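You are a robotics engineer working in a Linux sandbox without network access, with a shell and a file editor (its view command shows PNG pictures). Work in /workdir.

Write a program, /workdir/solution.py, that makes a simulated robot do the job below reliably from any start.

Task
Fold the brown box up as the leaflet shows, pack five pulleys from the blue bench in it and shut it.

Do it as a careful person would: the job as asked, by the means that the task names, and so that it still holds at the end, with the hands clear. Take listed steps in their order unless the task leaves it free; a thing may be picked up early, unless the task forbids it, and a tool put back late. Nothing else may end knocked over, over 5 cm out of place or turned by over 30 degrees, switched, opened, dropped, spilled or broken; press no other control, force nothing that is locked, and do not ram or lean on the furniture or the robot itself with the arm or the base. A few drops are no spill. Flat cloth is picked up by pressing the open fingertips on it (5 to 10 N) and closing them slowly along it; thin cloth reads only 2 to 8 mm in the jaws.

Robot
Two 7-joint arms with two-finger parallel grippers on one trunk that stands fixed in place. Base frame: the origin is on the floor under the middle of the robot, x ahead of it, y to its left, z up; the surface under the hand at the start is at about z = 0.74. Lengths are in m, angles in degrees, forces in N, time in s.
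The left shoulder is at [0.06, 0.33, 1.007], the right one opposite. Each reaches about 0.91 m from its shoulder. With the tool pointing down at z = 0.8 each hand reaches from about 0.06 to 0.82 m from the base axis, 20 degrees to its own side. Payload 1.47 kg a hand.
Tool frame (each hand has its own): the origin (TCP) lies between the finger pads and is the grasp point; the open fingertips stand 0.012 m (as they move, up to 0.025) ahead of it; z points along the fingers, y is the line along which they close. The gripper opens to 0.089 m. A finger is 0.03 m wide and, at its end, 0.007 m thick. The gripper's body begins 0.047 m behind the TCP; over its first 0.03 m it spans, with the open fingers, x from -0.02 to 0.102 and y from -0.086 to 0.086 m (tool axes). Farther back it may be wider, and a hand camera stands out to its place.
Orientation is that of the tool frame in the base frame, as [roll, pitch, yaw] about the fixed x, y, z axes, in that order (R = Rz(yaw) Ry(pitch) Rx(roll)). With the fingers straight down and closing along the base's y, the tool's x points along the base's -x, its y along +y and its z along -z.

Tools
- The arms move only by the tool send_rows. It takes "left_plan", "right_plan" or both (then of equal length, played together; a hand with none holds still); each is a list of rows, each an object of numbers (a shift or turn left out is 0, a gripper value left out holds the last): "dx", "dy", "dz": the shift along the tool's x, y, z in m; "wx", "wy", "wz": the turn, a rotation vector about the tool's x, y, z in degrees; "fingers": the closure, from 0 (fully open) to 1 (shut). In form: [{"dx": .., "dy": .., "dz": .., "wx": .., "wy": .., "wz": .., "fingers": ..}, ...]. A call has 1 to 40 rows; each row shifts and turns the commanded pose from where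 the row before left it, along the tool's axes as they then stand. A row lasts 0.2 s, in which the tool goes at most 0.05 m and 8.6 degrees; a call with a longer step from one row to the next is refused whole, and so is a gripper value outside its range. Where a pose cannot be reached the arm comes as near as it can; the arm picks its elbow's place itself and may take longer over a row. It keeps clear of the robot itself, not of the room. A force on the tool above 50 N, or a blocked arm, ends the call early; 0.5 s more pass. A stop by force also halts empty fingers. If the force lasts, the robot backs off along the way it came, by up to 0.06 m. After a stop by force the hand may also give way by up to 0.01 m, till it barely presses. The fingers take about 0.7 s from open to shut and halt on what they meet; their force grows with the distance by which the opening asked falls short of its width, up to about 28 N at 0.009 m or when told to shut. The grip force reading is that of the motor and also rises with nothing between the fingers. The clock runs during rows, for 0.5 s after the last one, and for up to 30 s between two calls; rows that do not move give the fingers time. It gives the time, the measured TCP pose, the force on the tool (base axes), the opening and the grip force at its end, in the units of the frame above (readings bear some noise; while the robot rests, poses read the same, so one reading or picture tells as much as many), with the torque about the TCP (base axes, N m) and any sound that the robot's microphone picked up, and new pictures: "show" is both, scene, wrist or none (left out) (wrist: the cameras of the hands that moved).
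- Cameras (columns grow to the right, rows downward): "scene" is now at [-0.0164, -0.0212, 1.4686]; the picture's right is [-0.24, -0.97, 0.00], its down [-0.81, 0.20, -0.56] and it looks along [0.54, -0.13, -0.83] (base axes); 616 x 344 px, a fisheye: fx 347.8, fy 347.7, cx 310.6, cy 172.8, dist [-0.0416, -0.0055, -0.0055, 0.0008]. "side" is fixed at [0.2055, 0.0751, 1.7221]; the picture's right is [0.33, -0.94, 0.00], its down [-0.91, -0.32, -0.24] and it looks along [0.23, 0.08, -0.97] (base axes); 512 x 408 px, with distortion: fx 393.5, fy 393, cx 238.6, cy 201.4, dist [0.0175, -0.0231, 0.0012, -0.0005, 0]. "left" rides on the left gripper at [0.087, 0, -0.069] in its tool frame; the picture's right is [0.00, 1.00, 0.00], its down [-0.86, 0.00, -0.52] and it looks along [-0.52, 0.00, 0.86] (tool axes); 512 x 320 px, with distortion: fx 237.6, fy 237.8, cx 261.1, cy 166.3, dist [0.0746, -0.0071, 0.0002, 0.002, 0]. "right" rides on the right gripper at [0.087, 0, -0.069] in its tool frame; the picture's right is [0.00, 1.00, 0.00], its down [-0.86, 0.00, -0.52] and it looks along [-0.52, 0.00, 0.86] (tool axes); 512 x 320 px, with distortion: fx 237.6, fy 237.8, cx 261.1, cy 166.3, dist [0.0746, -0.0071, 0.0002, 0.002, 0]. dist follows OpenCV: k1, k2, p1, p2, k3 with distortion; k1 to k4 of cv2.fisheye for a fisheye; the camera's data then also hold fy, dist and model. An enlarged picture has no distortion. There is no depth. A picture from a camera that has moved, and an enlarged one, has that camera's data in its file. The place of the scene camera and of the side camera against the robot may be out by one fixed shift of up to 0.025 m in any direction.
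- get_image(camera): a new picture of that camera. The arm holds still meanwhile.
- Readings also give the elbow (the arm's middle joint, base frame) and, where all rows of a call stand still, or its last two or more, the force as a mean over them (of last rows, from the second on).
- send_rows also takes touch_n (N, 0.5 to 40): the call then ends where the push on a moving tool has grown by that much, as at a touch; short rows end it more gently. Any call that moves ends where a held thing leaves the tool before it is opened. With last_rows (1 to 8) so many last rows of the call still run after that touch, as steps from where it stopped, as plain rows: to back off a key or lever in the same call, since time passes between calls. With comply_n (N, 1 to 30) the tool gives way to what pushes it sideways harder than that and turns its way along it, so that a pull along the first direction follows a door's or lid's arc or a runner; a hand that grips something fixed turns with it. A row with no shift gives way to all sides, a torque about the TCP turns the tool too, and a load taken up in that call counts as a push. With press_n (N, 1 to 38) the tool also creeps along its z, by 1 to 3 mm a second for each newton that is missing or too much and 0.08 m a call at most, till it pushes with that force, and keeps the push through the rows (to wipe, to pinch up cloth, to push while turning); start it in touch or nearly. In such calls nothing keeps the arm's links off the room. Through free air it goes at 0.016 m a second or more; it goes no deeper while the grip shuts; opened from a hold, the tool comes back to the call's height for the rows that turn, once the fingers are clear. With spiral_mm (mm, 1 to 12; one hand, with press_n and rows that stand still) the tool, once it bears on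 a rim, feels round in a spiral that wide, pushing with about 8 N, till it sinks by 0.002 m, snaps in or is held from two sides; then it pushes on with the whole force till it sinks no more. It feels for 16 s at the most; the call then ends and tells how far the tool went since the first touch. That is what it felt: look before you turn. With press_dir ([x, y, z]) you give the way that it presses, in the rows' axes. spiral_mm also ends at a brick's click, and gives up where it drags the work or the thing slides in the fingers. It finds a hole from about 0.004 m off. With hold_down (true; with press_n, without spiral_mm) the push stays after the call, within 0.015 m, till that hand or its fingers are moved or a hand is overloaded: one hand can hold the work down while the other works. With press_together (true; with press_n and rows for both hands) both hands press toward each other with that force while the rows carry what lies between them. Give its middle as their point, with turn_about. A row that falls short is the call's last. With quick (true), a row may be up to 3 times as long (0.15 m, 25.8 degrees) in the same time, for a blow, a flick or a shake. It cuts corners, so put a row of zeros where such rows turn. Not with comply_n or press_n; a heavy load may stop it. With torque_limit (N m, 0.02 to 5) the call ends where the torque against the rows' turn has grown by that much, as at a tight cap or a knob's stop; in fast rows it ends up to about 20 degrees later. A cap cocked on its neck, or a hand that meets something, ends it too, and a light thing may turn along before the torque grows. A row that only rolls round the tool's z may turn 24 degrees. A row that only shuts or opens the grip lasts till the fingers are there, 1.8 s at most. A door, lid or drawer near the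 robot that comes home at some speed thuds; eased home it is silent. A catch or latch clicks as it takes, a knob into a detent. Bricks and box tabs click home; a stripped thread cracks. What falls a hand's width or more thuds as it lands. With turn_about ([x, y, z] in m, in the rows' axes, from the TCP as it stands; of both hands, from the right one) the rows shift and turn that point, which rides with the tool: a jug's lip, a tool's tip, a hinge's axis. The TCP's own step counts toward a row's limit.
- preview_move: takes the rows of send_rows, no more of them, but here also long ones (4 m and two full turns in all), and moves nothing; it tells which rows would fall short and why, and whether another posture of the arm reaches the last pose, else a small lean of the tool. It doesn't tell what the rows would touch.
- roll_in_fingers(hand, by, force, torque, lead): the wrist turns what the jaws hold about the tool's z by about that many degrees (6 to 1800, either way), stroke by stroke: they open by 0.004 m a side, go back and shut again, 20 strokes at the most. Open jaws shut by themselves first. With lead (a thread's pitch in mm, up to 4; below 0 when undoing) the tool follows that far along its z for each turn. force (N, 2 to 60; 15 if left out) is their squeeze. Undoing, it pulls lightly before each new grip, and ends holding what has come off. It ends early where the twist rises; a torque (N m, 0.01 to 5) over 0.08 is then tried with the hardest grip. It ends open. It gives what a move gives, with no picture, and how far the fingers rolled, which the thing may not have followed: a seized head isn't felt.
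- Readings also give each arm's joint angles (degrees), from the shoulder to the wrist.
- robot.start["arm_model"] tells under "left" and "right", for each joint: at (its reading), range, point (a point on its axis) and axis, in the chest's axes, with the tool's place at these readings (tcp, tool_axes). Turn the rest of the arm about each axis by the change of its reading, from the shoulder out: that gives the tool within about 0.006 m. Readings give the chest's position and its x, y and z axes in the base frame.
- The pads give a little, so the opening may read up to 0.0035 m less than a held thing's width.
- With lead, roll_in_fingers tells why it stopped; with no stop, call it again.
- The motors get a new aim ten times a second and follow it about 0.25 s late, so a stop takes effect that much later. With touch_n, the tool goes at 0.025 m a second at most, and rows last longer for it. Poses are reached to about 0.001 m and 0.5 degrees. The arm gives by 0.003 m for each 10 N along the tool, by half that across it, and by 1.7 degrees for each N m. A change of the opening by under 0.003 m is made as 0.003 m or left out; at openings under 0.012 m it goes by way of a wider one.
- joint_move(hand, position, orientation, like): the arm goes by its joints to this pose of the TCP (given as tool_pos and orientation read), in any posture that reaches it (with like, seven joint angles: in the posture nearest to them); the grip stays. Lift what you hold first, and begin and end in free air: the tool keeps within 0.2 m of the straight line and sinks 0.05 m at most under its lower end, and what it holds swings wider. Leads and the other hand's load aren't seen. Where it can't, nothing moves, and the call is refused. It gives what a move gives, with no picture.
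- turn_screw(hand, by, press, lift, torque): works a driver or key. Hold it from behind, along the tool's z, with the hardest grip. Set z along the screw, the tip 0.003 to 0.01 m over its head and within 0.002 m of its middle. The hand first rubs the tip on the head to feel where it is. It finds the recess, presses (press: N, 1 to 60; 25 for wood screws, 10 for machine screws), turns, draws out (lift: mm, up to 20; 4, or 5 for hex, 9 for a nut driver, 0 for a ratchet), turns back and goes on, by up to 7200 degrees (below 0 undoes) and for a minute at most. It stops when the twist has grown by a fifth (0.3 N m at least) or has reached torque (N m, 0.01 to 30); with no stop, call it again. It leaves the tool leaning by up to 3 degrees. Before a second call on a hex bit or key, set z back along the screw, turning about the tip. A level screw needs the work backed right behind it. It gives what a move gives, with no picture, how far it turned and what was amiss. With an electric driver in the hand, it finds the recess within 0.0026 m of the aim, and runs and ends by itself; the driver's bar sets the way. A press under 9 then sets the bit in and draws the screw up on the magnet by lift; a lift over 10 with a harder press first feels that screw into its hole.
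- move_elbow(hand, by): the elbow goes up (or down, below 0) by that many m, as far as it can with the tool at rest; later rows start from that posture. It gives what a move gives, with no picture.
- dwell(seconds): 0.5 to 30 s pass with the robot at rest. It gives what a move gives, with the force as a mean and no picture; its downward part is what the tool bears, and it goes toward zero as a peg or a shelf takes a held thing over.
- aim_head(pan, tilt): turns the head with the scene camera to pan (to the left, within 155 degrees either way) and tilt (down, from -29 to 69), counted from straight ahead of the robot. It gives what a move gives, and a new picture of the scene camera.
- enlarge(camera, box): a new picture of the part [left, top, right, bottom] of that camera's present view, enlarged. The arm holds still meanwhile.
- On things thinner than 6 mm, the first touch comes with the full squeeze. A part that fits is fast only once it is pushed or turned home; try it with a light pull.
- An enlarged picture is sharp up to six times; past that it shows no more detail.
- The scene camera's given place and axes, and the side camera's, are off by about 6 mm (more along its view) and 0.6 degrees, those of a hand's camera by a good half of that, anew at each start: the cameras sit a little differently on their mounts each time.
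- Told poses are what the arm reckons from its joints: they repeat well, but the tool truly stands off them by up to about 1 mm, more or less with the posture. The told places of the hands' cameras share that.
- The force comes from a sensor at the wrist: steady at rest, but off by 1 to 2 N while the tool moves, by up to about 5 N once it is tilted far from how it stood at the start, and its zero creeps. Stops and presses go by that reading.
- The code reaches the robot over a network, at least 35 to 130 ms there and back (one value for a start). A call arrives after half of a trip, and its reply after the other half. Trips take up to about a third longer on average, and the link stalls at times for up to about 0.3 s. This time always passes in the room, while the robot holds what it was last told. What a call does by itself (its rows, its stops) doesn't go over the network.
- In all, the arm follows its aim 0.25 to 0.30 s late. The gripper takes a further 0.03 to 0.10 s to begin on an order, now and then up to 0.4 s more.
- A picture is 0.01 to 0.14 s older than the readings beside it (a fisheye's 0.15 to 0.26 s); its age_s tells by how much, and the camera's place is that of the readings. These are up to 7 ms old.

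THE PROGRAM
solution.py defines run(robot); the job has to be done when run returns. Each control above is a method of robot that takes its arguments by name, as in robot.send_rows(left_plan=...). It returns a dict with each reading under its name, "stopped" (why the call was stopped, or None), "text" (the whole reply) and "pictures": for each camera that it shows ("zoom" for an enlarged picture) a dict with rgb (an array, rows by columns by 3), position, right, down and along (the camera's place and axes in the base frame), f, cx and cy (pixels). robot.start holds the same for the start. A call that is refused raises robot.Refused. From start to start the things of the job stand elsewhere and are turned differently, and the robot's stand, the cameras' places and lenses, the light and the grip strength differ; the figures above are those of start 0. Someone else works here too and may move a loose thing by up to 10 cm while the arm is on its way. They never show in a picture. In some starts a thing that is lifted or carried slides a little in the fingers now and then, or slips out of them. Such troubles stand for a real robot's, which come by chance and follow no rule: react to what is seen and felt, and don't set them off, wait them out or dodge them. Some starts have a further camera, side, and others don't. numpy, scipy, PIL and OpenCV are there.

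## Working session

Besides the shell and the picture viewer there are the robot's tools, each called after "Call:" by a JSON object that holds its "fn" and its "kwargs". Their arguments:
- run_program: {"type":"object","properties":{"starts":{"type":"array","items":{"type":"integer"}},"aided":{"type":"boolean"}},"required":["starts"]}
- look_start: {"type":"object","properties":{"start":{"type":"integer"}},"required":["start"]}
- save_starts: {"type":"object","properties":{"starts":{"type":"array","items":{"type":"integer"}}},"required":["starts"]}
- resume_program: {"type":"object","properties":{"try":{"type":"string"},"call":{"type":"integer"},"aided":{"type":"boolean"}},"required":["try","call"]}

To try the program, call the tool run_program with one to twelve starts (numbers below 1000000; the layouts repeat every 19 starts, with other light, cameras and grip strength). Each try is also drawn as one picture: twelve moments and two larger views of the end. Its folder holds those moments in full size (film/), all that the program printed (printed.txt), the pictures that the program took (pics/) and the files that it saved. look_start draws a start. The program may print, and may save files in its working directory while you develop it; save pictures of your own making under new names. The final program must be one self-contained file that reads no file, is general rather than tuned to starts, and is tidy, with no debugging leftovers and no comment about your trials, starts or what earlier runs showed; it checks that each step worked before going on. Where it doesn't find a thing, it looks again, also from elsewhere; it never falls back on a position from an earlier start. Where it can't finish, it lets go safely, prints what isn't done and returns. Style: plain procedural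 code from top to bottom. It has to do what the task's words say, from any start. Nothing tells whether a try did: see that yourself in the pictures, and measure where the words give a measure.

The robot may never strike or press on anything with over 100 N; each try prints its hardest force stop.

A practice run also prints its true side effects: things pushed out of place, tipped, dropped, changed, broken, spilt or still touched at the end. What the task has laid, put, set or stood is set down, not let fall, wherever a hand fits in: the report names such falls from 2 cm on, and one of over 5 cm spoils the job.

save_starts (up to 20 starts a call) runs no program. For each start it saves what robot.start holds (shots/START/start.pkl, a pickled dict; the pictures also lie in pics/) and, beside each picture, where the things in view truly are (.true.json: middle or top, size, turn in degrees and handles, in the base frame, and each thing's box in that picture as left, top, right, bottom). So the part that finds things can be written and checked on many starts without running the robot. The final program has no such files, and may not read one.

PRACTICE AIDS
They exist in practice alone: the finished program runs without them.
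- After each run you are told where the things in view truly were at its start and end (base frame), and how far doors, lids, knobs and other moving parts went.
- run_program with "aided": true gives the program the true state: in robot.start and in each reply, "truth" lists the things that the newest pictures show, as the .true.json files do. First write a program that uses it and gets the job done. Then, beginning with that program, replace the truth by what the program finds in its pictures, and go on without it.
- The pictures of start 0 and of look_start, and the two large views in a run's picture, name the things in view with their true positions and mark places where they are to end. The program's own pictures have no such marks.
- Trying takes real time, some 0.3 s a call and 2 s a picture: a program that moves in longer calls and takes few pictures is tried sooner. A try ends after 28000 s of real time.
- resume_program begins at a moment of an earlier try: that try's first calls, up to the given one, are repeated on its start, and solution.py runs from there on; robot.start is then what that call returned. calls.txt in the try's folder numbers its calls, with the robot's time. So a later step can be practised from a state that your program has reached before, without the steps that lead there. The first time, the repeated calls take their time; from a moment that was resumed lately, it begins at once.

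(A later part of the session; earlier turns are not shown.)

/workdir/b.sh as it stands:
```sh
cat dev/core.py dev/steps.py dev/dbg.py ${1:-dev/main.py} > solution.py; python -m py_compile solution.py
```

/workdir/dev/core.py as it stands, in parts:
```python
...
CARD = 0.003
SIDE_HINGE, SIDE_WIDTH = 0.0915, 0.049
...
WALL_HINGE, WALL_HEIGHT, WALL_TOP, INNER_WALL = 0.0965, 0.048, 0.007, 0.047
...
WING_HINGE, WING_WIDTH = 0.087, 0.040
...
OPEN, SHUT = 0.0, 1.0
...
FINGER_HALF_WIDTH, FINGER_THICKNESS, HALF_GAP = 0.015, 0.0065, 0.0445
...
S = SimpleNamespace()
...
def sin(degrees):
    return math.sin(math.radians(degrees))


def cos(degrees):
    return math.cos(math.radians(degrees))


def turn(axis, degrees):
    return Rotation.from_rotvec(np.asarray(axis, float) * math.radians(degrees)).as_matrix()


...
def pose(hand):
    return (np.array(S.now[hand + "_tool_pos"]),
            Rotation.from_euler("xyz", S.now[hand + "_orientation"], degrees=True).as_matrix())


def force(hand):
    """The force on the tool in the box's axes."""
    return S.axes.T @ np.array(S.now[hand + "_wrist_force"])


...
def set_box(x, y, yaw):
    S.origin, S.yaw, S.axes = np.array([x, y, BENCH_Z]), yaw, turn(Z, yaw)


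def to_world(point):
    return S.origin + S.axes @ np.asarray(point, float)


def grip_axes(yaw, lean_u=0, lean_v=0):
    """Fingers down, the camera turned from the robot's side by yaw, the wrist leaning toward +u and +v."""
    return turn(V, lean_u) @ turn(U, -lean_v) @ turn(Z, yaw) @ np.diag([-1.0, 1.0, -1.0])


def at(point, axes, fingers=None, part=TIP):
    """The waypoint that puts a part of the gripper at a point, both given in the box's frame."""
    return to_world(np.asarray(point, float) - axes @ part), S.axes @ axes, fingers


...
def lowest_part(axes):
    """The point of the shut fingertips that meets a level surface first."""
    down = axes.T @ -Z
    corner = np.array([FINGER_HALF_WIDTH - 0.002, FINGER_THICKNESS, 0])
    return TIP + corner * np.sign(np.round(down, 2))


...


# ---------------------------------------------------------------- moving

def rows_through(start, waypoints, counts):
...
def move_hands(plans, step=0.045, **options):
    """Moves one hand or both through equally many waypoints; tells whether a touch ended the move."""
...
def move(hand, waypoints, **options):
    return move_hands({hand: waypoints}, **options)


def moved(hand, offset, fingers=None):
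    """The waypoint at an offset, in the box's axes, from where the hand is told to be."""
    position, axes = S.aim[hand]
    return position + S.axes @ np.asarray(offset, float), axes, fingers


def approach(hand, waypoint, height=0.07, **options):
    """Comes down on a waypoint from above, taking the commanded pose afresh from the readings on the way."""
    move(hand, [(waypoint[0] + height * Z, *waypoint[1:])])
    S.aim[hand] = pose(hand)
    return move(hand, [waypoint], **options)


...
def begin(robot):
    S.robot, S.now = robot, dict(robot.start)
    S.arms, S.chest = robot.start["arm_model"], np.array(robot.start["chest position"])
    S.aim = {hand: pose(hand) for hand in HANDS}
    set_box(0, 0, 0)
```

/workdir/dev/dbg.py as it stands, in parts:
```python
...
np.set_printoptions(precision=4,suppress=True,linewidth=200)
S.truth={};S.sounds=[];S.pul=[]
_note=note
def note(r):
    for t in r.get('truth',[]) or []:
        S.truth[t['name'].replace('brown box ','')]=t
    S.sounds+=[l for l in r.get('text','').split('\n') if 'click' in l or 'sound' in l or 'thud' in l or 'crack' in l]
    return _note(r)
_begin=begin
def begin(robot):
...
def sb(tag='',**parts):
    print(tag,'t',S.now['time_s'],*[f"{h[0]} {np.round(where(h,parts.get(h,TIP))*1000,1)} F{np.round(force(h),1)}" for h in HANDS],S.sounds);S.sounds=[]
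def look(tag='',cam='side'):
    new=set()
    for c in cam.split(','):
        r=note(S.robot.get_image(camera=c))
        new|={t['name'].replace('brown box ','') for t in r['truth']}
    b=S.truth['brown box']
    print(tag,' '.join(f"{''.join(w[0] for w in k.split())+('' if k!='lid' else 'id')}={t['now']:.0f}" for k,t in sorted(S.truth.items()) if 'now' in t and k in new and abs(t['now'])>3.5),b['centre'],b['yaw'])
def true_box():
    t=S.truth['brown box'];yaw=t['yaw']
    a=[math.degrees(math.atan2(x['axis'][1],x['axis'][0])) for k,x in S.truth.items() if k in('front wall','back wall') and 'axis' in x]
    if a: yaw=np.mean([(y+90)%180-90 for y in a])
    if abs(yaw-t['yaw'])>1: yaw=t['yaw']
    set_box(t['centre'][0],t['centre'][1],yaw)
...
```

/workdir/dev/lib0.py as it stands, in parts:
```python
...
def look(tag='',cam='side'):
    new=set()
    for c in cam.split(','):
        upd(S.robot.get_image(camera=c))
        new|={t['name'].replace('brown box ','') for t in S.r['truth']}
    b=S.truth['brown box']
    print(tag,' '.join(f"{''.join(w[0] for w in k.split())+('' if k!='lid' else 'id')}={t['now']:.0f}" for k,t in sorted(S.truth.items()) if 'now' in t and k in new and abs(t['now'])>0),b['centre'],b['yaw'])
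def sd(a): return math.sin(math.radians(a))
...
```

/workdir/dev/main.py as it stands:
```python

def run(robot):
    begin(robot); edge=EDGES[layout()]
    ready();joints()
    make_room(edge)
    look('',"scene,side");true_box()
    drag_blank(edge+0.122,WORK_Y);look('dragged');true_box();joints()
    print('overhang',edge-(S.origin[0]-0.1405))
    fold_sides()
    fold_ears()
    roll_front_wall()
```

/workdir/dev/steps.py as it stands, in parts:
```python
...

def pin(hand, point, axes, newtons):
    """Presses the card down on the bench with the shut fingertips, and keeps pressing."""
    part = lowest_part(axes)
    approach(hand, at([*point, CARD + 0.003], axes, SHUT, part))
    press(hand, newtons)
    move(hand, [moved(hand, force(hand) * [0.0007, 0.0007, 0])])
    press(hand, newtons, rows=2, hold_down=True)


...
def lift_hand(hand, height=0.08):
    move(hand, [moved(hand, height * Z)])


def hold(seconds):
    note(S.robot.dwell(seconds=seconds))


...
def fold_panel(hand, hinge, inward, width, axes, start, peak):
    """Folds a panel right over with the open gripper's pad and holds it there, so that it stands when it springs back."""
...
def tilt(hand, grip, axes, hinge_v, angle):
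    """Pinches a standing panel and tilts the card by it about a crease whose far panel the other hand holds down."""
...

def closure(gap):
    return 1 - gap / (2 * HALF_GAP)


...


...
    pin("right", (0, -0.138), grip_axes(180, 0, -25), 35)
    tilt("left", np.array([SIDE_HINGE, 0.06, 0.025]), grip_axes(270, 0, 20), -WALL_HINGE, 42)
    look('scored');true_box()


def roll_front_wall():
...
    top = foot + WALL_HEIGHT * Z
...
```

View /workdir/tmp/a.png

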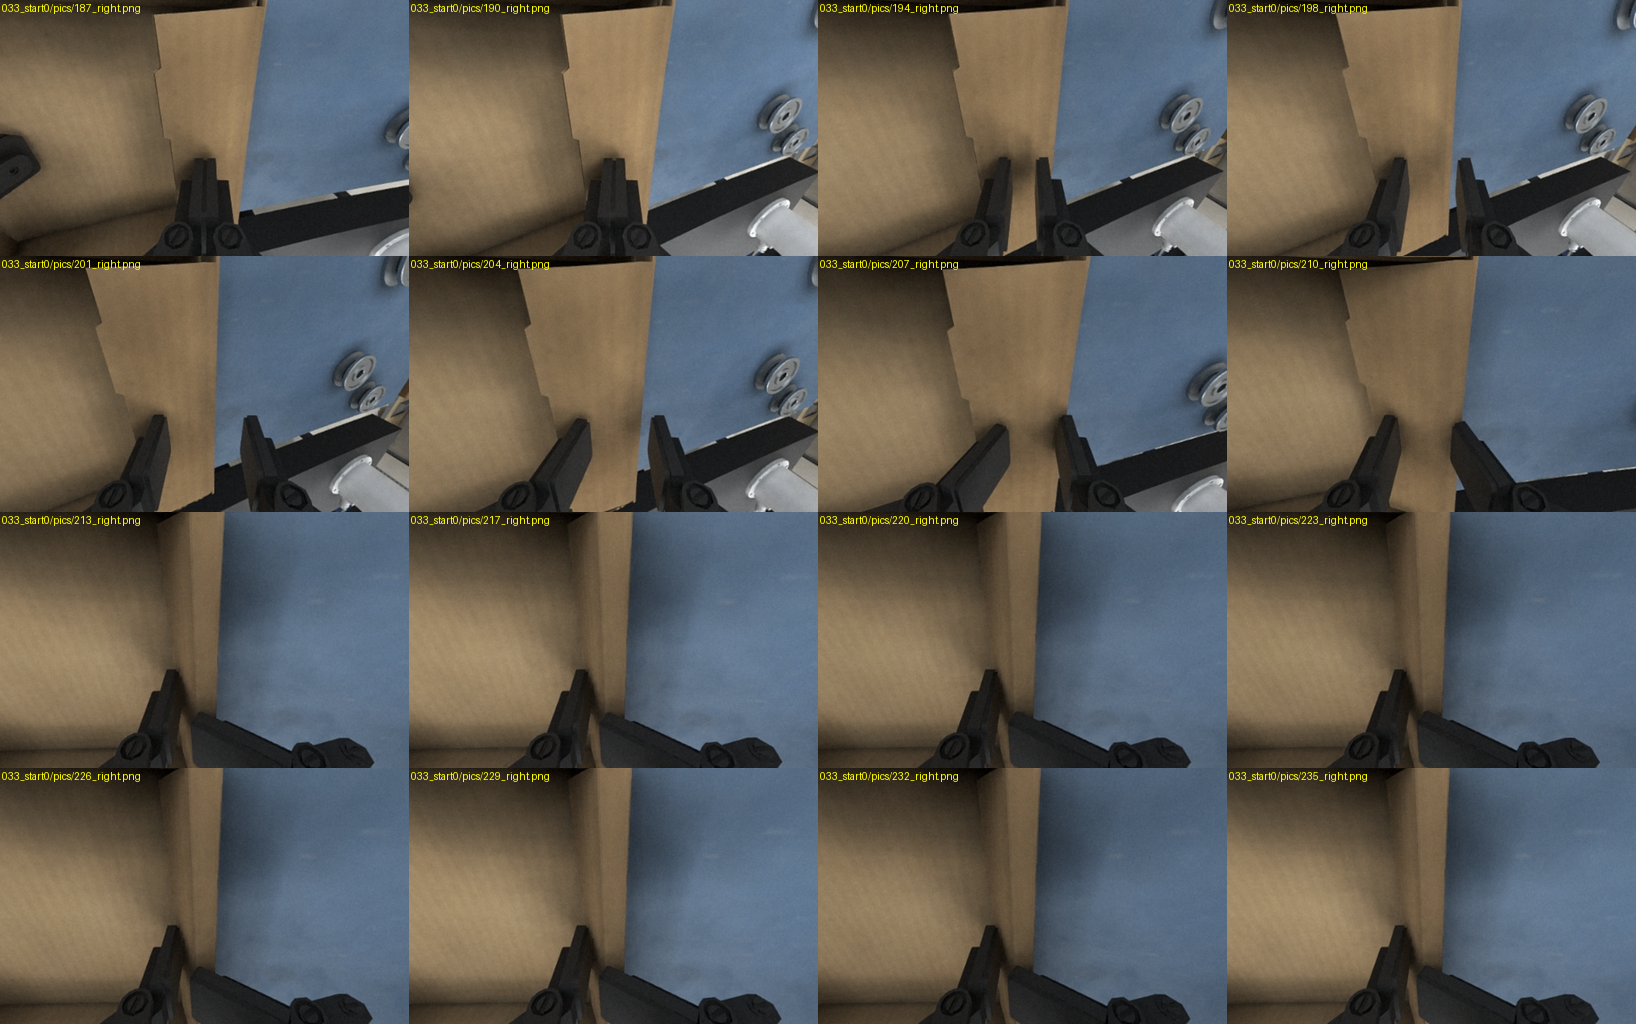

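```bash
cd /workdir
python - <<'E'
s=open('dev/core.py').read()
s=s.replace('''# ---------------------------------------------------------------- moving
''','''def touching(point, normal, axes, depth=0.0):
    """The waypoint at which the shut fingertips press, by a depth, on a surface at a point."""
    corners = np.array([[x, sense * y, z] for x in (-0.013, 0.013) for sense in (-1, 1) for y, z in ((FINGER_THICKNESS, 0), (0.012, -0.007))])
    return at(point + (max(-corners @ (axes.T @ normal)) - depth) * normal, axes, SHUT)


# ---------------------------------------------------------------- moving
''')
open('dev/core.py','w').write(s)
s=open('dev/steps.py').read()
a=s.index("def finger_edge")
s=s[:a]+'''def closure(gap):
    return 1 - gap / (2 * HALF_GAP)


def on_panel(hinge, angle, lever, axes, depth):
    """The waypoint for pushing a panel of the front wall's run onward; at 0 degrees it lies flat toward -v."""
    return touching(hinge + lever * (Z * sin(angle) - V * cos(angle)), -V * sin(angle) - Z * cos(angle), axes, depth - CARD / 2)


def score_front_wall():
    pin("right", (0, -0.138), grip_axes(180, 0, -25), 35)
    tilt("left", np.array([SIDE_HINGE, 0.06, 0.025]), grip_axes(270, 0, 20), -WALL_HINGE, 42)
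    look('scored');true_box()


def roll_front_wall():
    outside, inside = grip_axes(180, 0, -40), grip_axes(180, 0, 40)
    pin("left", (0.025, 0.05), grip_axes(180, 0, 25), 30)
    foot = np.array([0.025, -WALL_HINGE, CARD / 2])
    top = foot + WALL_HEIGHT * Z
    approach("right", at(foot + [0, -0.125, 0.010], outside, SHUT))
    move("right", [at(foot + [0, -0.100, 0.010], outside)] + [on_panel(foot, a, 0.088, outside, 0.002) for a in np.linspace(18, 88, 9)], step=0.012)
    sb('up');look('up')
    move("right", [on_panel(top, a, np.interp(a, [100, 150, 180], [0.041, 0.039, 0.030]), outside, np.interp(a, [100, 180], [0.002, 0])) for a in range(100, 181, 10)], step=0.004)
    sb('level');look('level')
    knee = top + WALL_TOP * V - 0.05 * U
    move("left", [moved("left", [0, 0, 0.08])])
    approach("left", on_panel(knee, 180, 0.035, inside, -0.01), 0.03)
    sb('over');look('over')
    move("left", [on_panel(knee, a, 0.035, inside, 0.003) for a in (180, 190, 200)], step=0.004)
    sb('taken');look('taken','side,left')
    back = np.array([knee[0], -WALL_HINGE - CARD / 2, 0.025])
    move("right", [moved("right", [0, -0.01, 0.01]), touching(back + 0.035 * Z + 0.05 * U, -V, outside, -0.025), touching(back, -V, outside, -0.02)], step=0.02)
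    move("right", [touching(back, -V, outside, 0.001)], step=0.005)
    sb('backed');look('backed')
    for a in range(215, 276, 15):
        move("left", [on_panel(knee, b, 0.035, inside, 0.003) for b in (a-7,a)], step=0.004)
        sb(a);look(a,'side,left')
    for depth in (0.008,0.013,0.018):
        move("left", [on_panel(knee, 270, 0.035, inside, depth)], step=0.003)
        sb(depth);look(depth,'side,left')
    move("left", [on_panel(knee, 270, 0.035, inside, -0.02)], step=0.005)
    sb('off');look('off','side,left')
    move("right", [moved("right", [0, -0.03, 0]), moved("right", [0, -0.03, 0.08])], step=0.01)
    lift_hand("left");look('free','side,scene')
'''
open('dev/steps.py','w').write(s)
s=open('dev/dbg.py').read()
s=s.replace("S.now.get('sound',''))","S.sounds);S.sounds=[]").replace("S.truth={};","S.truth={};S.sounds=[];")
s=s.replace("    return _note(r)","    S.sounds+=[l for l in r.get('text','').split('\\n') if 'click' in l or 'sound' in l or 'thud' in l or 'crack' in l]\n    return _note(r)")
s=s.replace("if 'now' in t and k in new and abs(t['now'])>0","if 'now' in t and k in new and abs(t['now'])>3.5")
open('dev/dbg.py','w').write(s)
E
cat > dev/m2.py <<'E'

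def run(robot):
    begin(robot); look('',"side,scene");true_box()
    roll_front_wall()
E
sh b.sh dev/m2.py
```

```text
(no output)
```

Call:
{"fn": "resume_program", "kwargs": {"try": "030_start0", "call": 134, "aided": true}}

```text
start 0: the program ran to its end; ended at 263 s after 54 calls; force stops 0; side effects: none; picture: runs/034_start0/film.png
truly, at the start (base frame, m): brown box middle [0.485, 0.201, 0.741], turned 1.0 degrees; pulley middle [0.38, -0.144, 0.749], turned -88.0 degrees; brown box inside top [0.485, 0.203, 0.743], turned 1.0 degrees; pulley middle [0.361, -0.007, 0.749], turned -87.0 degrees; pulley middle [0.502, -0.148, 0.749], turned -13.0 degrees; pulley middle [0.45, -0.025, 0.749], turned -40.0 degrees; pulley middle [0.542, -0.063, 0.749], turned 5.0 degrees; brown box left side middle [0.369, 0.2, 0.741], turned to 0.0 degrees (shut 90.0, open 0.0); brown box inner wall middle [0.487, 0.026, 0.741], turned to 0.0 degrees (shut 90.0, open 0.0); brown box left front ear middle [0.371, 0.077, 0.741], turned to -0.0 degrees (shut 90.0, open 0.0); brown box front wall middle [0.486, 0.081, 0.741], turned to -0.0 degrees (shut 90.0, open 0.0); brown box left back ear middle [0.368, 0.32, 0.741], turned to 0.0 degrees (shut 90.0, open 0.0); brown box back wall middle [0.483, 0.322, 0.741], turned to -0.0 degrees (shut 90.0, open 0.0); brown box wall top middle [0.487, 0.053, 0.741], turned to -0.0 degrees (shut 90.0, open 0.0); brown box right side middle [0.601, 0.203, 0.741], turned to 0.0 degrees (shut 90.0, open 0.0); brown box right front ear middle [0.602, 0.08, 0.741], turned to -0.0 degrees (shut 90.0, open 0.0)
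truly, at the end (base frame, m): brown box middle [0.403, 0.17, 0.741], turned 2.0 degrees; pulley middle [0.322, -0.21, 0.749], turned -87.0 degrees; brown box inside top [0.402, 0.172, 0.743], turned 2.0 degrees; pulley middle [0.591, -0.139, 0.749], turned -41.0 degrees; pulley middle [0.549, -0.219, 0.749], turned 85.0 degrees; pulley middle [0.38, -0.144, 0.749], turned -88.0 degrees; pulley middle [0.502, -0.148, 0.749], turned -13.0 degrees; brown box inner wall middle [0.406, 0.064, 0.798], turned to 40.9 degrees (shut 90.0, open 0.0); brown box wall top middle [0.406, 0.043, 0.782], turned to 56.6 degrees (shut 90.0, open 0.0); brown box front wall middle [0.406, 0.058, 0.76], turned to 49.9 degrees (shut 90.0, open 0.0); brown box left side middle [0.311, 0.167, 0.766], turned to 88.7 degrees (shut 90.0, open 0.0); brown box right side middle [0.496, 0.173, 0.766], turned to 85.1 degrees (shut 90.0, open 0.0); brown box left back ear middle [0.334, 0.263, 0.766], turned to 85.4 degrees (shut 90.0, open 0.0); brown box right back ear middle [0.466, 0.267, 0.768], turned to 86.3 degrees (shut 90.0, open 0.0); brown box back wall middle [0.399, 0.291, 0.743], turned to 3.1 degrees (shut 90.0, open 0.0); brown box lid middle [0.395, 0.406, 0.746], turned to -1.8 degrees (shut 90.0, open 0.0)
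truly, parts that move: brown box left side turns from 90 (shut) to 0 (open) degrees: 0 at the start, 0 to 152.5 on the way, 88.7 at the end; brown box inner wall turns from 90 (shut) to 0 (open) degrees: 0 at the start, 0 to 77.8 on the way, 40.9 at the end; brown box left front ear turns from 90 (shut) to 0 (open) degrees: -0 at the start, -50.9 to 135.6 on the way, 86.2 at the end; brown box front wall turns from 90 (shut) to 0 (open) degrees: -0 at the start, -0.7 to 88.9 on the way, 49.9 at the end; brown box left back ear turns from 90 (shut) to 0 (open) degrees: 0 at the start, -50.8 to 150.3 on the way, 85.4 at the end; brown box back wall turns from 90 (shut) to 0 (open) degrees: -0 at the start, -0 to 19.4 on the way, 3.1 at the end; brown box wall top turns from 90 (shut) to 0 (open) degrees: -0 at the start, -0 to 97.4 on the way, 56.6 at the end; brown box right side turns from 90 (shut) to 0 (open) degrees: 0 at the start, -0.1 to 145.2 on the way, 85.1 at the end
5.6 44.5  3.3] F[ 0.7 -2.  31.1] r [ 26.5 -64.2  58.9] F[-0.4  1.2  6.9] []
level fw=86 iw=21 lbe=86 lfe=92 rbe=86 rfe=92 rs=84 wt=67 [0.403, 0.18, 0.741] 1.0
over t 238.3 l [-24.5 -55.3  64.6] F[-0.1  0.  -0.1] r [ 26.3 -65.3  57.3] F[-1.5 -0.3  5.1] []
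over fw=85 iw=18 lbe=86 lfe=91 ls=86 rbe=86 rfe=91 rs=86 wt=74 [0.403, 0.18, 0.741] 1.0
taken t 240.7 l [-25.3 -56.1  38.6] F[-0.4  1.3  2.8] r [ 26.6 -67.   54.6] F[-0.1 -0.1  0.8] []
taken fw=86 iw=20 lbe=86 lfe=89 ls=90 rbe=86 rfe=89 rs=90 wt=93 [0.403, 0.178, 0.741] 1.0
backed t 244.9 l [-25.  -55.2  37.9] F[0.2 2.7 1.9] r [ -23.1 -104.9   23. ] F[-0.3 -3.8  0.3] []
backed fw=87 iw=22 lbe=86 lfe=89 ls=90 rbe=86 rfe=89 rs=90 wt=93 [0.403, 0.18, 0.741] 1.0
215 t 246.4 l [-24.8 -59.7  28.6] F[-0.7  3.2  2.4] r [ -22.9 -104.7   23. ] F[-0.1 -3.2  0.2] []
215 fw=87 iw=37 lbe=86 lfe=89 ls=90 rbe=86 rfe=89 rs=90 wt=91 [0.403, 0.18, 0.741] 1.0
230 t 247.9 l [-24.7 -64.8  22.3] F[-0.4  4.5  1.5] r [ -22.5 -105.    23. ] F[ 0.  -4.1  0.4] []
230 fw=88 iw=42 lbe=86 lfe=90 ls=90 rbe=86 rfe=90 rs=90 wt=97 [0.403, 0.179, 0.741] 1.0
245 t 249.4 l [-24.7 -71.   17.2] F[0.1 5.1 0. ] r [ -22.7 -105.4   23. ] F[-0.3 -4.7  0.9] []
245 fw=88 iw=53 lbe=86 lfe=90 ls=90 rbe=86 rfe=90 rs=90 wt=97 [0.403, 0.179, 0.741] 1.0
260 t 250.9 l [-24.7 -76.5  14.9] F[-0.2  7.6  1.7] r [ -22.5 -106.1   23.1] F[-0.4 -6.7  1.5] []
260 fw=89 iw=62 lbe=86 lfe=90 ls=90 rbe=86 rfe=90 rs=90 wt=97 [0.403, 0.178, 0.741] 2.0
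275 t 252.4 l [-23.5 -80.3  14.8] F[-1.  15.1  5.8] r [ -21.  -109.1   23.1] F[ -0.1 -12.3   2.3] []
275 fw=89 iw=62 lbe=86 lfe=90 ls=90 rbe=86 rfe=90 rs=90 wt=97 [0.404, 0.175, 0.741] 2.0
0.008 t 253.5 l [-23.4 -81.4  14.9] F[-0.4 17.4  5.5] r [ -21.1 -110.2   23.1] F[ -0.5 -14.6   3.2] []
0.008 fw=89 iw=63 lbe=86 lfe=90 ls=90 rbe=86 rfe=90 rs=90 wt=96 [0.404, 0.174, 0.741] 2.0
0.013 t 254.8 l [-22.5 -84.1  15. ] F[-1.5 21.9  7. ] r [ -20.4 -112.    22.6] F[ -0.5 -18.5   4.2] []
0.013 fw=89 iw=64 lbe=86 lfe=90 ls=90 rbe=86 rfe=90 rs=90 wt=96 [0.405, 0.172, 0.741] 2.0
0.018 t 256.1 l [-22.3 -87.1  15.4] F[-1.4 23.6  7.6] r [ -20.  -113.5   22.6] F[ -0.7 -20.4   4.8] []
0.018 fw=89 iw=78 lbe=86 lfe=90 ls=90 rbe=86 rfe=90 rs=89 wt=86 [0.405, 0.171, 0.741] 2.0
off t 258.6 l [-25.5 -63.5  14.6] F[-0.2  0.7  1.2] r [ -23.9 -102.6   24.1] F[ 0.2 -1.1  0.4] []
off fw=88 iw=63 lbe=86 lfe=90 ls=90 rbe=86 rfe=89 rs=89 wt=85 [0.403, 0.182, 0.741] 1.0
free fw=50 iw=41 lbe=85 lfe=86 ls=89 rbe=86 rfe=83 rs=85 wt=57 [0.403, 0.17, 0.741] 2.0
```

```bash
cd /workdir && head -12 runs/034_start0/printed.txt
```

```text
 fw=16 lbe=86 lfe=76 rbe=86 rfe=79 rs=85 [0.403, 0.18, 0.741] 1.0
up t 230.5 l [25.7 44.4  3.3] F[ 0.7 -2.2 31.2] r [  25.8 -105.3   88.9] F[-0.2 -1.8  0.2] []
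up fw=82 iw=6 lbe=86 lfe=88 rbe=86 rfe=88 rs=81 wt=6 [0.403, 0.18, 0.741] 1.0
level t 235.1 l [25.6 44.5  3.3] F[ 0.7 -2.  31.1] r [ 26.5 -64.2  58.9] F[-0.4  1.2  6.9] []
level fw=86 iw=21 lbe=86 lfe=92 rbe=86 rfe=92 rs=84 wt=67 [0.403, 0.18, 0.741] 1.0
over t 238.3 l [-24.5 -55.3  64.6] F[-0.1  0.  -0.1] r [ 26.3 -65.3  57.3] F[-1.5 -0.3  5.1] []
over fw=85 iw=18 lbe=86 lfe=91 ls=86 rbe=86 rfe=91 rs=86 wt=74 [0.403, 0.18, 0.741] 1.0
taken t 240.7 l [-25.3 -56.1  38.6] F[-0.4  1.3  2.8] r [ 26.6 -67.   54.6] F[-0.1 -0.1  0.8] []
taken fw=86 iw=20 lbe=86 lfe=89 ls=90 rbe=86 rfe=89 rs=90 wt=93 [0.403, 0.178, 0.741] 1.0
backed t 244.9 l [-25.  -55.2  37.9] F[0.2 2.7 1.9] r [ -23.1 -104.9   23. ] F[-0.3 -3.8  0.3] []
backed fw=87 iw=22 lbe=86 lfe=89 ls=90 rbe=86 rfe=89 rs=90 wt=93 [0.403, 0.18, 0.741] 1.0
215 t 246.4 l [-24.8 -59.7  28.6] F[-0.7  3.2  2.4] r [ -22.9 -104.7   23. ] F[-0.1 -3.2  0.2] []
```

```bash
cd /workdir && grep -n "25[01]\.\|244\.[0-9]\|245\.[0-9]" runs/034_start0/calls.txt
cat > dev/m2.py <<'E'

def run(robot):
    begin(robot); look('',"side,scene");true_box()
    outside, inside = grip_axes(180, 0, -40), grip_axes(180, 0, 40)
    knee=np.array([-0.025,-WALL_HINGE+WALL_TOP,CARD/2+WALL_HEIGHT])
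    back = np.array([knee[0], -WALL_HINGE - CARD / 2, 0.025])
    sb()
    for k in range(1,9):
        l=touching(np.array([knee[0],-0.080-0.0035*k,0.013+0.0012*k]),V,inside)
        r=touching(back-0.0012*k*Z,-V,outside,0.003+0.0022*k)
        move_hands({"left":[l],"right":[r]},step=0.002)
        sb(k);look(k)
        if force("left")[1]>34:break
    hold(3);look('held')
    move_hands({"left":[moved("left",[0,0.045,0])],"right":[moved("right",[0,-0.04,0])]},step=0.005)
    sb('off');look('off')
    move("right", [moved("right", [0, -0.03, 0.08])], step=0.02)
    lift_hand("left");look('free','side,scene')
E
sh b.sh dev/m2.py
```

```text
156:156 244.9 s send_rows
157:157 245.0 s get_image
167:167 250.9 s send_rows
168:168 251.0 s get_image
169:169 251.1 s get_image
```

Call:
{"fn": "resume_program", "kwargs": {"try": "034_start0", "call": 167, "aided": true}}

```text
start 0: the program ran to its end; ended at 269 s after 24 calls; force stops 0; side effects: none; picture: runs/035_start0/film.png
truly, at the start (base frame, m): brown box middle [0.485, 0.201, 0.741], turned 1.0 degrees; pulley middle [0.38, -0.144, 0.749], turned -88.0 degrees; brown box inside top [0.485, 0.203, 0.743], turned 1.0 degrees; pulley middle [0.361, -0.007, 0.749], turned -87.0 degrees; pulley middle [0.502, -0.148, 0.749], turned -13.0 degrees; pulley middle [0.45, -0.025, 0.749], turned -40.0 degrees; pulley middle [0.542, -0.063, 0.749], turned 5.0 degrees; brown box left side middle [0.369, 0.2, 0.741], turned to 0.0 degrees (shut 90.0, open 0.0); brown box inner wall middle [0.487, 0.026, 0.741], turned to 0.0 degrees (shut 90.0, open 0.0); brown box left front ear middle [0.371, 0.077, 0.741], turned to -0.0 degrees (shut 90.0, open 0.0); brown box front wall middle [0.486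, 0.081, 0.741], turned to -0.0 degrees (shut 90.0, open 0.0); brown box left back ear middle [0.368, 0.32, 0.741], turned to 0.0 degrees (shut 90.0, open 0.0); brown box back wall middle [0.483, 0.322, 0.741], turned to -0.0 degrees (shut 90.0, open 0.0); brown box wall top middle [0.487, 0.053, 0.741], turned to -0.0 degrees (shut 90.0, open 0.0); brown box right side middle [0.601, 0.203, 0.741], turned to 0.0 degrees (shut 90.0, open 0.0); brown box right front ear middle [0.602, 0.08, 0.741], turned to -0.0 degrees (shut 90.0, open 0.0)
truly, at the end (base frame, m): brown box middle [0.4, 0.174, 0.741], turned 3.0 degrees; pulley middle [0.322, -0.21, 0.749], turned -87.0 degrees; brown box inside top [0.4, 0.175, 0.743], turned 3.0 degrees; pulley middle [0.591, -0.139, 0.749], turned -41.0 degrees; pulley middle [0.549, -0.219, 0.749], turned 85.0 degrees; pulley middle [0.38, -0.144, 0.749], turned -88.0 degrees; pulley middle [0.502, -0.148, 0.749], turned -13.0 degrees; brown box wall top middle [0.406, 0.048, 0.783], turned to 54.1 degrees (shut 90.0, open 0.0); brown box inner wall middle [0.405, 0.073, 0.79], turned to 62.9 degrees (shut 90.0, open 0.0); brown box front wall middle [0.405, 0.062, 0.761], turned to 51.8 degrees (shut 90.0, open 0.0); brown box left front ear middle [0.342, 0.076, 0.766], turned to 86.4 degrees (shut 90.0, open 0.0); brown box left side middle [0.308, 0.169, 0.766], turned to 88.8 degrees (shut 90.0, open 0.0); brown box right front ear middle [0.468, 0.081, 0.767], turned to 85.0 degrees (shut 90.0, open 0.0); brown box right side middle [0.493, 0.178, 0.766], turned to 87.1 degrees (shut 90.0, open 0.0); brown box left back ear middle [0.331, 0.266, 0.766], turned to 85.3 degrees (shut 90.0, open 0.0); brown box right back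 ear middle [0.461, 0.272, 0.767], turned to 86.3 degrees (shut 90.0, open 0.0)
truly, parts that move: brown box left side turns from 90 (shut) to 0 (open) degrees: 0 at the start, 0 to 90 on the way, 88.8 at the end; brown box inner wall turns from 90 (shut) to 0 (open) degrees: 0 at the start, 0 to 111.4 on the way, 62.9 at the end; brown box left front ear turns from 90 (shut) to 0 (open) degrees: -0 at the start, -0 to 92.5 on the way, 86.4 at the end; brown box front wall turns from 90 (shut) to 0 (open) degrees: -0 at the start, -0 to 90.5 on the way, 51.8 at the end; brown box left back ear turns from 90 (shut) to 0 (open) degrees: 0 at the start, 0 to 85.5 on the way, 85.3 at the end; brown box back wall turns from 90 (shut) to 0 (open) degrees: -0 at the start, -0 to 2.7 on the way, 2.7 at the end; brown box wall top turns from 90 (shut) to 0 (open) degrees: -0 at the start, -0 to 97.4 on the way, 54.1 at the end; brown box right side turns from 90 (shut) to 0 (open) degrees: 0 at the start, 0 to 90 on the way, 87.1 at the end
 fw=89 iw=62 lbe=86 lfe=90 ls=90 rbe=86 rfe=90 rs=90 wt=97 [0.403, 0.178, 0.741] 2.0
 t 250.9 l [-25.2 -74.2  15.1] F[-0.2  7.6  1.7] r [ -23.4 -103.9   23. ] F[-0.5 -6.7  1.5] []
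1 t 252.4 l [-25.1 -74.3  15. ] F[-0.9 11.5  2.4] r [ -23.2 -103.4   23.1] F[  0.4 -12.5   0.4] []
1 fw=89 iw=62 lbe=86 lfe=90 ls=90 rbe=86 rfe=90 rs=90 wt=97 [0.403, 0.178, 0.741] 2.0
2 t 253.6 l [-24.6 -74.4  15. ] F[-0.5 18.5  1. ] r [ -23.1 -103.    23.3] F[ -0.  -17.6   3.9] []
2 fw=90 iw=65 lbe=86 lfe=90 ls=90 rbe=86 rfe=90 rs=90 wt=94 [0.404, 0.178, 0.741] 2.0
3 t 254.9 l [-24.2 -77.8  16.1] F[-1.  19.6  2.7] r [ -22.4 -101.3   23.1] F[ -1.9 -21.6   7.2] []
3 fw=90 iw=91 lbe=86 lfe=90 ls=90 rbe=86 rfe=90 rs=89 wt=76 [0.404, 0.179, 0.741] 2.0
4 t 256.1 l [-25.1 -80.3  16.8] F[-0.3 20.1 -1. ] r [-22.7 -99.   22.2] F[ -1.2 -19.8   7.4] []
4 fw=90 iw=109 lbe=85 lfe=90 ls=90 rbe=86 rfe=90 rs=88 wt=71 [0.403, 0.182, 0.741] 2.0
5 t 257.3 l [-24.8 -80.   16.7] F[-0.3 26.9 -3.2] r [-22.4 -98.6  22.2] F[ -2.7 -27.2  11.4] []
5 fw=90 iw=109 lbe=85 lfe=90 ls=90 rbe=86 rfe=90 rs=88 wt=71 [0.403, 0.182, 0.741] 2.0
6 t 258.4 l [-24.5 -79.9  16.7] F[ 0.1 31.2 -5.3] r [-21.8 -98.7  22.1] F[ -4.  -31.5  16.4] []
6 fw=90 iw=109 lbe=85 lfe=90 ls=90 rbe=86 rfe=90 rs=88 wt=71 [0.403, 0.182, 0.741] 2.0
7 t 259.6 l [-24.3 -79.8  16.8] F[ 1.  36.4 -7.8] r [-21.6 -98.5  22. ] F[ -6.2 -39.   21.5] []
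7 fw=90 iw=110 lbe=85 lfe=90 ls=90 rbe=86 rfe=90 rs=88 wt=71 [0.404, 0.182, 0.741] 2.0
held fw=90 iw=111 lbe=85 lfe=90 ls=90 rbe=86 rfe=90 rs=88 wt=69 [0.404, 0.182, 0.741] 2.0
off t 265.9 l [-25.4 -57.5  21.5] F[-0.1 -0.4  0.2] r [ -26.4 -122.6   19. ] F[0.  0.  0.6] []
off fw=85 iw=71 lbe=85 lfe=89 ls=90 rbe=86 rfe=89 rs=88 wt=63 [0.401, 0.175, 0.741] 3.0
free fw=52 iw=63 lbe=85 lfe=86 ls=89 rbe=86 rfe=85 rs=87 wt=54 [0.4, 0.174, 0.741] 3.0
```

```bash
cd /workdir && grep -n "256\.[0-9]" runs/035_start0/calls.txt; cat > dev/m2.py <<'E'

def run(robot):
    begin(robot); look('',"side,scene");true_box()
    sb()
    for k in range(1,9):
        move_hands({"left":[moved("left",[0,0.0,-0.0018])],"right":[moved("right",[0,0,0.0008])]},step=0.001)
        sb(k);look(k)
    look('held','left,right')
    move_hands({"left":[moved("left",[0,0.045,0.012])],"right":[moved("right",[0,-0.04,0])]},step=0.005)
    sb('off');look('off','left,side')
    move("right", [moved("right", [0, -0.03, 0.08])], step=0.02)
    lift_hand("left");look('free','side,scene')
E
sh b.sh dev/m2.py
```

```text
176:176 256.1 s send_rows
177:177 256.2 s get_image
```

Call:
{"fn": "resume_program", "kwargs": {"try": "035_start0", "call": 176, "aided": true}}

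```text
start 0: the program ran to its end; ended at 272 s after 27 calls; force stops 0; side effects: none; picture: runs/036_start0/film.png
truly, at the start (base frame, m): brown box middle [0.485, 0.201, 0.741], turned 1.0 degrees; pulley middle [0.38, -0.144, 0.749], turned -88.0 degrees; brown box inside top [0.485, 0.203, 0.743], turned 1.0 degrees; pulley middle [0.361, -0.007, 0.749], turned -87.0 degrees; pulley middle [0.502, -0.148, 0.749], turned -13.0 degrees; pulley middle [0.45, -0.025, 0.749], turned -40.0 degrees; pulley middle [0.542, -0.063, 0.749], turned 5.0 degrees; brown box left side middle [0.369, 0.2, 0.741], turned to 0.0 degrees (shut 90.0, open 0.0); brown box inner wall middle [0.487, 0.026, 0.741], turned to 0.0 degrees (shut 90.0, open 0.0); brown box left front ear middle [0.371, 0.077, 0.741], turned to -0.0 degrees (shut 90.0, open 0.0); brown box front wall middle [0.486, 0.081, 0.741], turned to -0.0 degrees (shut 90.0, open 0.0); brown box left back ear middle [0.368, 0.32, 0.741], turned to 0.0 degrees (shut 90.0, open 0.0); brown box back wall middle [0.483, 0.322, 0.741], turned to -0.0 degrees (shut 90.0, open 0.0); brown box wall top middle [0.487, 0.053, 0.741], turned to -0.0 degrees (shut 90.0, open 0.0); brown box right side middle [0.601, 0.203, 0.741], turned to 0.0 degrees (shut 90.0, open 0.0); brown box right front ear middle [0.602, 0.08, 0.741], turned to -0.0 degrees (shut 90.0, open 0.0)
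truly, at the end (base frame, m): brown box middle [0.402, 0.182, 0.741], turned 1.0 degrees; pulley middle [0.322, -0.21, 0.749], turned -87.0 degrees; brown box inside top [0.401, 0.183, 0.743], turned 1.0 degrees; pulley middle [0.591, -0.139, 0.749], turned -41.0 degrees; pulley middle [0.549, -0.219, 0.749], turned 85.0 degrees; pulley middle [0.38, -0.144, 0.749], turned -88.0 degrees; pulley middle [0.502, -0.148, 0.749], turned -13.0 degrees; brown box wall top middle [0.403, 0.088, 0.79], turned to 80.1 degrees (shut 90.0, open 0.0); brown box inner wall middle [0.403, 0.092, 0.767], turned to 98.9 degrees (shut 90.0, open 0.0); brown box front wall middle [0.403, 0.085, 0.766], turned to 89.5 degrees (shut 90.0, open 0.0); brown box left side middle [0.31, 0.18, 0.766], turned to 89.9 degrees (shut 90.0, open 0.0); brown box right side middle [0.493, 0.184, 0.766], turned to 88.8 degrees (shut 90.0, open 0.0); brown box left back ear middle [0.335, 0.276, 0.766], turned to 85.4 degrees (shut 90.0, open 0.0); brown box right back ear middle [0.465, 0.278, 0.766], turned to 86.3 degrees (shut 90.0, open 0.0); brown box back wall middle [0.399, 0.302, 0.743], turned to 3.1 degrees (shut 90.0, open 0.0); brown box lid middle [0.397, 0.418, 0.746], turned to -1.7 degrees (shut 90.0, open 0.0)
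truly, parts that move: brown box left side turns from 90 (shut) to 0 (open) degrees: 0 at the start, 0 to 90 on the way, 89.9 at the end; brown box inner wall turns from 90 (shut) to 0 (open) degrees: 0 at the start, 0 to 109.4 on the way, 98.9 at the end; brown box left front ear turns from 90 (shut) to 0 (open) degrees: -0 at the start, -0 to -0 on the way, -0 at the end; brown box front wall turns from 90 (shut) to 0 (open) degrees: -0 at the start, -0 to 90.5 on the way, 89.5 at the end; brown box left back ear turns from 90 (shut) to 0 (open) degrees: 0 at the start, 0 to 85.5 on the way, 85.4 at the end; brown box back wall turns from 90 (shut) to 0 (open) degrees: -0 at the start, -0 to 3.1 on the way, 3.1 at the end; brown box wall top turns from 90 (shut) to 0 (open) degrees: -0 at the start, -0 to 97.2 on the way, 80.1 at the end; brown box right side turns from 90 (shut) to 0 (open) degrees: 0 at the start, 0 to 90 on the way, 88.8 at the end
 fw=90 iw=109 lbe=85 ls=90 rbe=86 rs=88 wt=71 [0.403, 0.182, 0.741] 2.0
 t 256.1 l [-26.  -83.8  16.9] F[-0.1 20.1 -1. ] r [ -23.8 -102.6   22.1] F[ -1.4 -19.8   7.4] []
1 t 257.4 l [-26.  -83.9  16.7] F[-0.6 20.5  2.7] r [ -23.8 -102.5   22.2] F[ -0.4 -19.3   4.8] []
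1 fw=90 iw=107 lbe=85 ls=90 rbe=86 rs=88 wt=73 [0.403, 0.182, 0.741] 2.0
2 t 258.6 l [-26.  -83.8  15.8] F[-1.8 21.4  5.9] r [ -23.8 -102.5   22.2] F[ -0.5 -19.3   4.4] []
2 fw=90 iw=102 lbe=85 ls=90 rbe=86 rs=89 wt=78 [0.403, 0.182, 0.741] 2.0
3 t 259.7 l [-26.  -83.8  15.3] F[-3.4 22.1 11.9] r [ -23.8 -102.4   22.1] F[ -0.5 -19.7   2.7] ['heard: click, click']
3 fw=90 iw=100 lbe=85 ls=90 rbe=86 rs=89 wt=80 [0.403, 0.182, 0.741] 2.0
4 t 260.9 l [-25.8 -83.9  14.1] F[-3.2 21.4 11.2] r [ -23.7 -102.5   22.2] F[ -0.2 -19.3   0.3] []
4 fw=90 iw=100 lbe=85 ls=90 rbe=86 rs=89 wt=80 [0.403, 0.182, 0.741] 2.0
5 t 262.1 l [-25.  -84.4  12.5] F[-2.9 21.3 11.6] r [ -23.4 -102.9   22.2] F[  0.5 -18.9  -1.8] []
5 fw=90 iw=100 lbe=85 ls=90 rbe=86 rs=89 wt=80 [0.403, 0.182, 0.741] 2.0
6 t 263.2 l [-24.4 -84.7   9.9] F[-2.1 20.2 11. ] r [ -23.4 -103.3   22.2] F[  1.7 -18.5  -4.3] []
6 fw=90 iw=100 lbe=85 ls=90 rbe=86 rs=89 wt=80 [0.403, 0.181, 0.741] 2.0
7 t 264.4 l [-24.  -84.8   8.4] F[-1.5 20.  11.2] r [ -23.4 -103.3   22.2] F[  1.8 -18.3  -4.4] []
7 fw=90 iw=100 lbe=85 ls=90 rbe=86 rs=89 wt=80 [0.403, 0.181, 0.741] 2.0
8 t 265.6 l [-24.2 -85.1   6.9] F[-1.  19.7 11.2] r [ -23.8 -103.4   22.4] F[  1.1 -19.1  -6. ] []
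8 fw=90 iw=100 lbe=85 ls=90 rbe=86 rs=89 wt=80 [0.403, 0.181, 0.741] 2.0
held fw=90 iw=100 lbe=85 ls=90 rbe=86 rs=89 wt=80 [0.403, 0.181, 0.741] 2.0
off t 268.6 l [-26.1 -50.5  15.2] F[-0.5 -0.4 -0.4] r [ -26.8 -132.3   28.8] F[-0.2 -0.1  0.6] []
off fw=90 iw=99 lbe=85 ls=90 rbe=86 rs=89 wt=80 [0.402, 0.182, 0.741] 1.0
free fw=90 iw=99 lbe=85 ls=90 rbe=86 rs=89 wt=80 [0.402, 0.182, 0.741] 1.0
```

```bash
cd /workdir && tail -3 runs/036_start0/calls.txt
python - <<'E'
s=open('dev/core.py').read()
s=s.replace("move(hand, [(waypoint[0] + height * Z, *waypoint[1:])])","move(hand, [(waypoint[0] + height * S.axes[:, 2], *waypoint[1:])])")
s=s.replace('''def to_world(point):''','''def lid_frame(slope):
    """Takes the blank's frame along with the raised lid, so that the lid lies flat in it."""
    hinge = np.array([0, WALL_HINGE, CARD / 2])
    fixed = to_world(hinge)
    S.axes = S.axes @ turn(U, slope)
    S.origin = fixed - S.axes @ hinge


def to_world(point):''')
open('dev/core.py','w').write(s)
s=open('dev/steps.py').read()
s=s.replace('''def pin(hand, point, axes, newtons):
    """Presses the card down on the bench with the shut fingertips, and keeps pressing."""
    part = lowest_part(axes)
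    approach(hand, at([*point, CARD + 0.003], axes, SHUT, part))''','''def pin(hand, point, axes, newtons, height=CARD):
    """Presses the card down on the bench with the shut fingertips, and keeps pressing."""
    part = lowest_part(axes)
    approach(hand, at([*point, height + 0.003], axes, SHUT, part))''')
s=s.replace('''def on_panel(hinge, angle, lever, axes, depth):
    """The waypoint for pushing a panel of the front wall's run onward; at 0 degrees it lies flat toward -v."""
    return touching(hinge + lever * (Z * sin(angle) - V * cos(angle)), -V * sin(angle) - Z * cos(angle), axes, depth - CARD / 2)
''','''def on_panel(hinge, angle, lever, axes, depth, flat=-V):
    """The waypoint for pushing onward a panel that stands at an angle from the way it points when flat."""
    return touching(hinge + lever * (Z * sin(angle) + flat * cos(angle)), flat * sin(angle) - Z * cos(angle), axes, depth - CARD / 2)
''')
s+='''

def seat_tabs():
    pin("right", (0, -0.0915), grip_axes(180), 33, 0.053)
    sb('seat');look('seat')
    lift_hand("right", 0.05)


def raise_back_wall():
    pin("left", (0, 0.138), grip_axes(180, 0, 35), 35)
    tilt("right", np.array([0, -0.093, 0.025]), grip_axes(180, 0, -25), WALL_HINGE, 45)
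    look('scored');true_box()
    pin("right", (0, -0.02), grip_axes(180, 0, -25), 25)
    foot, behind = np.array([0, WALL_HINGE, CARD / 2]), grip_axes(180, 0, 40)
    approach("left", at(foot + [0, 0.295, 0.010], behind, SHUT))
    move("left", [at(foot + [0, 0.272, 0.010], behind)] + [on_panel(foot, a, 0.257, behind, 0.001, V) for a in np.linspace(9, 95, 16)], step=0.02)
    hold(5)
    sb('up');look('up')
    move("left", [on_panel(foot, a, 0.257, behind, 0.0, V) for a in np.linspace(88, 34, 8)], step=0.03)
    look('back','side,scene')


def fold_wings():
    box = (*S.origin[:2], S.yaw)
    lid_frame(45)
    along = grip_axes(180, 0, 90)
    move("left", [at([0, 0.42, -0.05], along), at([0, 0.42, 0], along, OPEN)])
    S.aim["left"] = pose("left")
    move("left", [at([0, 0.325, CARD / 2], along)], step=0.02)
    look('around','side,left')
    move("left", [at([0, 0.325, CARD / 2], along, closure(0.012))] * 2 + [at([0, 0.308, CARD / 2], along)], step=0.01)
    move("left", [at([0, 0.308, CARD / 2], along, SHUT)])
    sb('held');print(S.now['left_finger_gap']);look('held','side,left')
    move("right", [(S.aim["right"][0] + 0.1 * Z, *S.aim["right"][1:], None)])
    for side in (-1, 1):
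        fold_panel("right", np.array([side * WING_HINGE, 0.265, 0]), -side * U, WING_WIDTH, grip_axes(270), 0, 168)
        look('wing','side,scene')
    set_box(*box)
'''
open('dev/steps.py','w').write(s)
E
cat > dev/m2.py <<'E'

def run(robot):
    begin(robot); look('',"side,scene");true_box()
    seat_tabs()
    raise_back_wall()
    fold_wings()
E
sh b.sh dev/m2.py
```

```text
201 271.5 s send_rows
202 271.6 s get_image
203 271.8 s get_image
```

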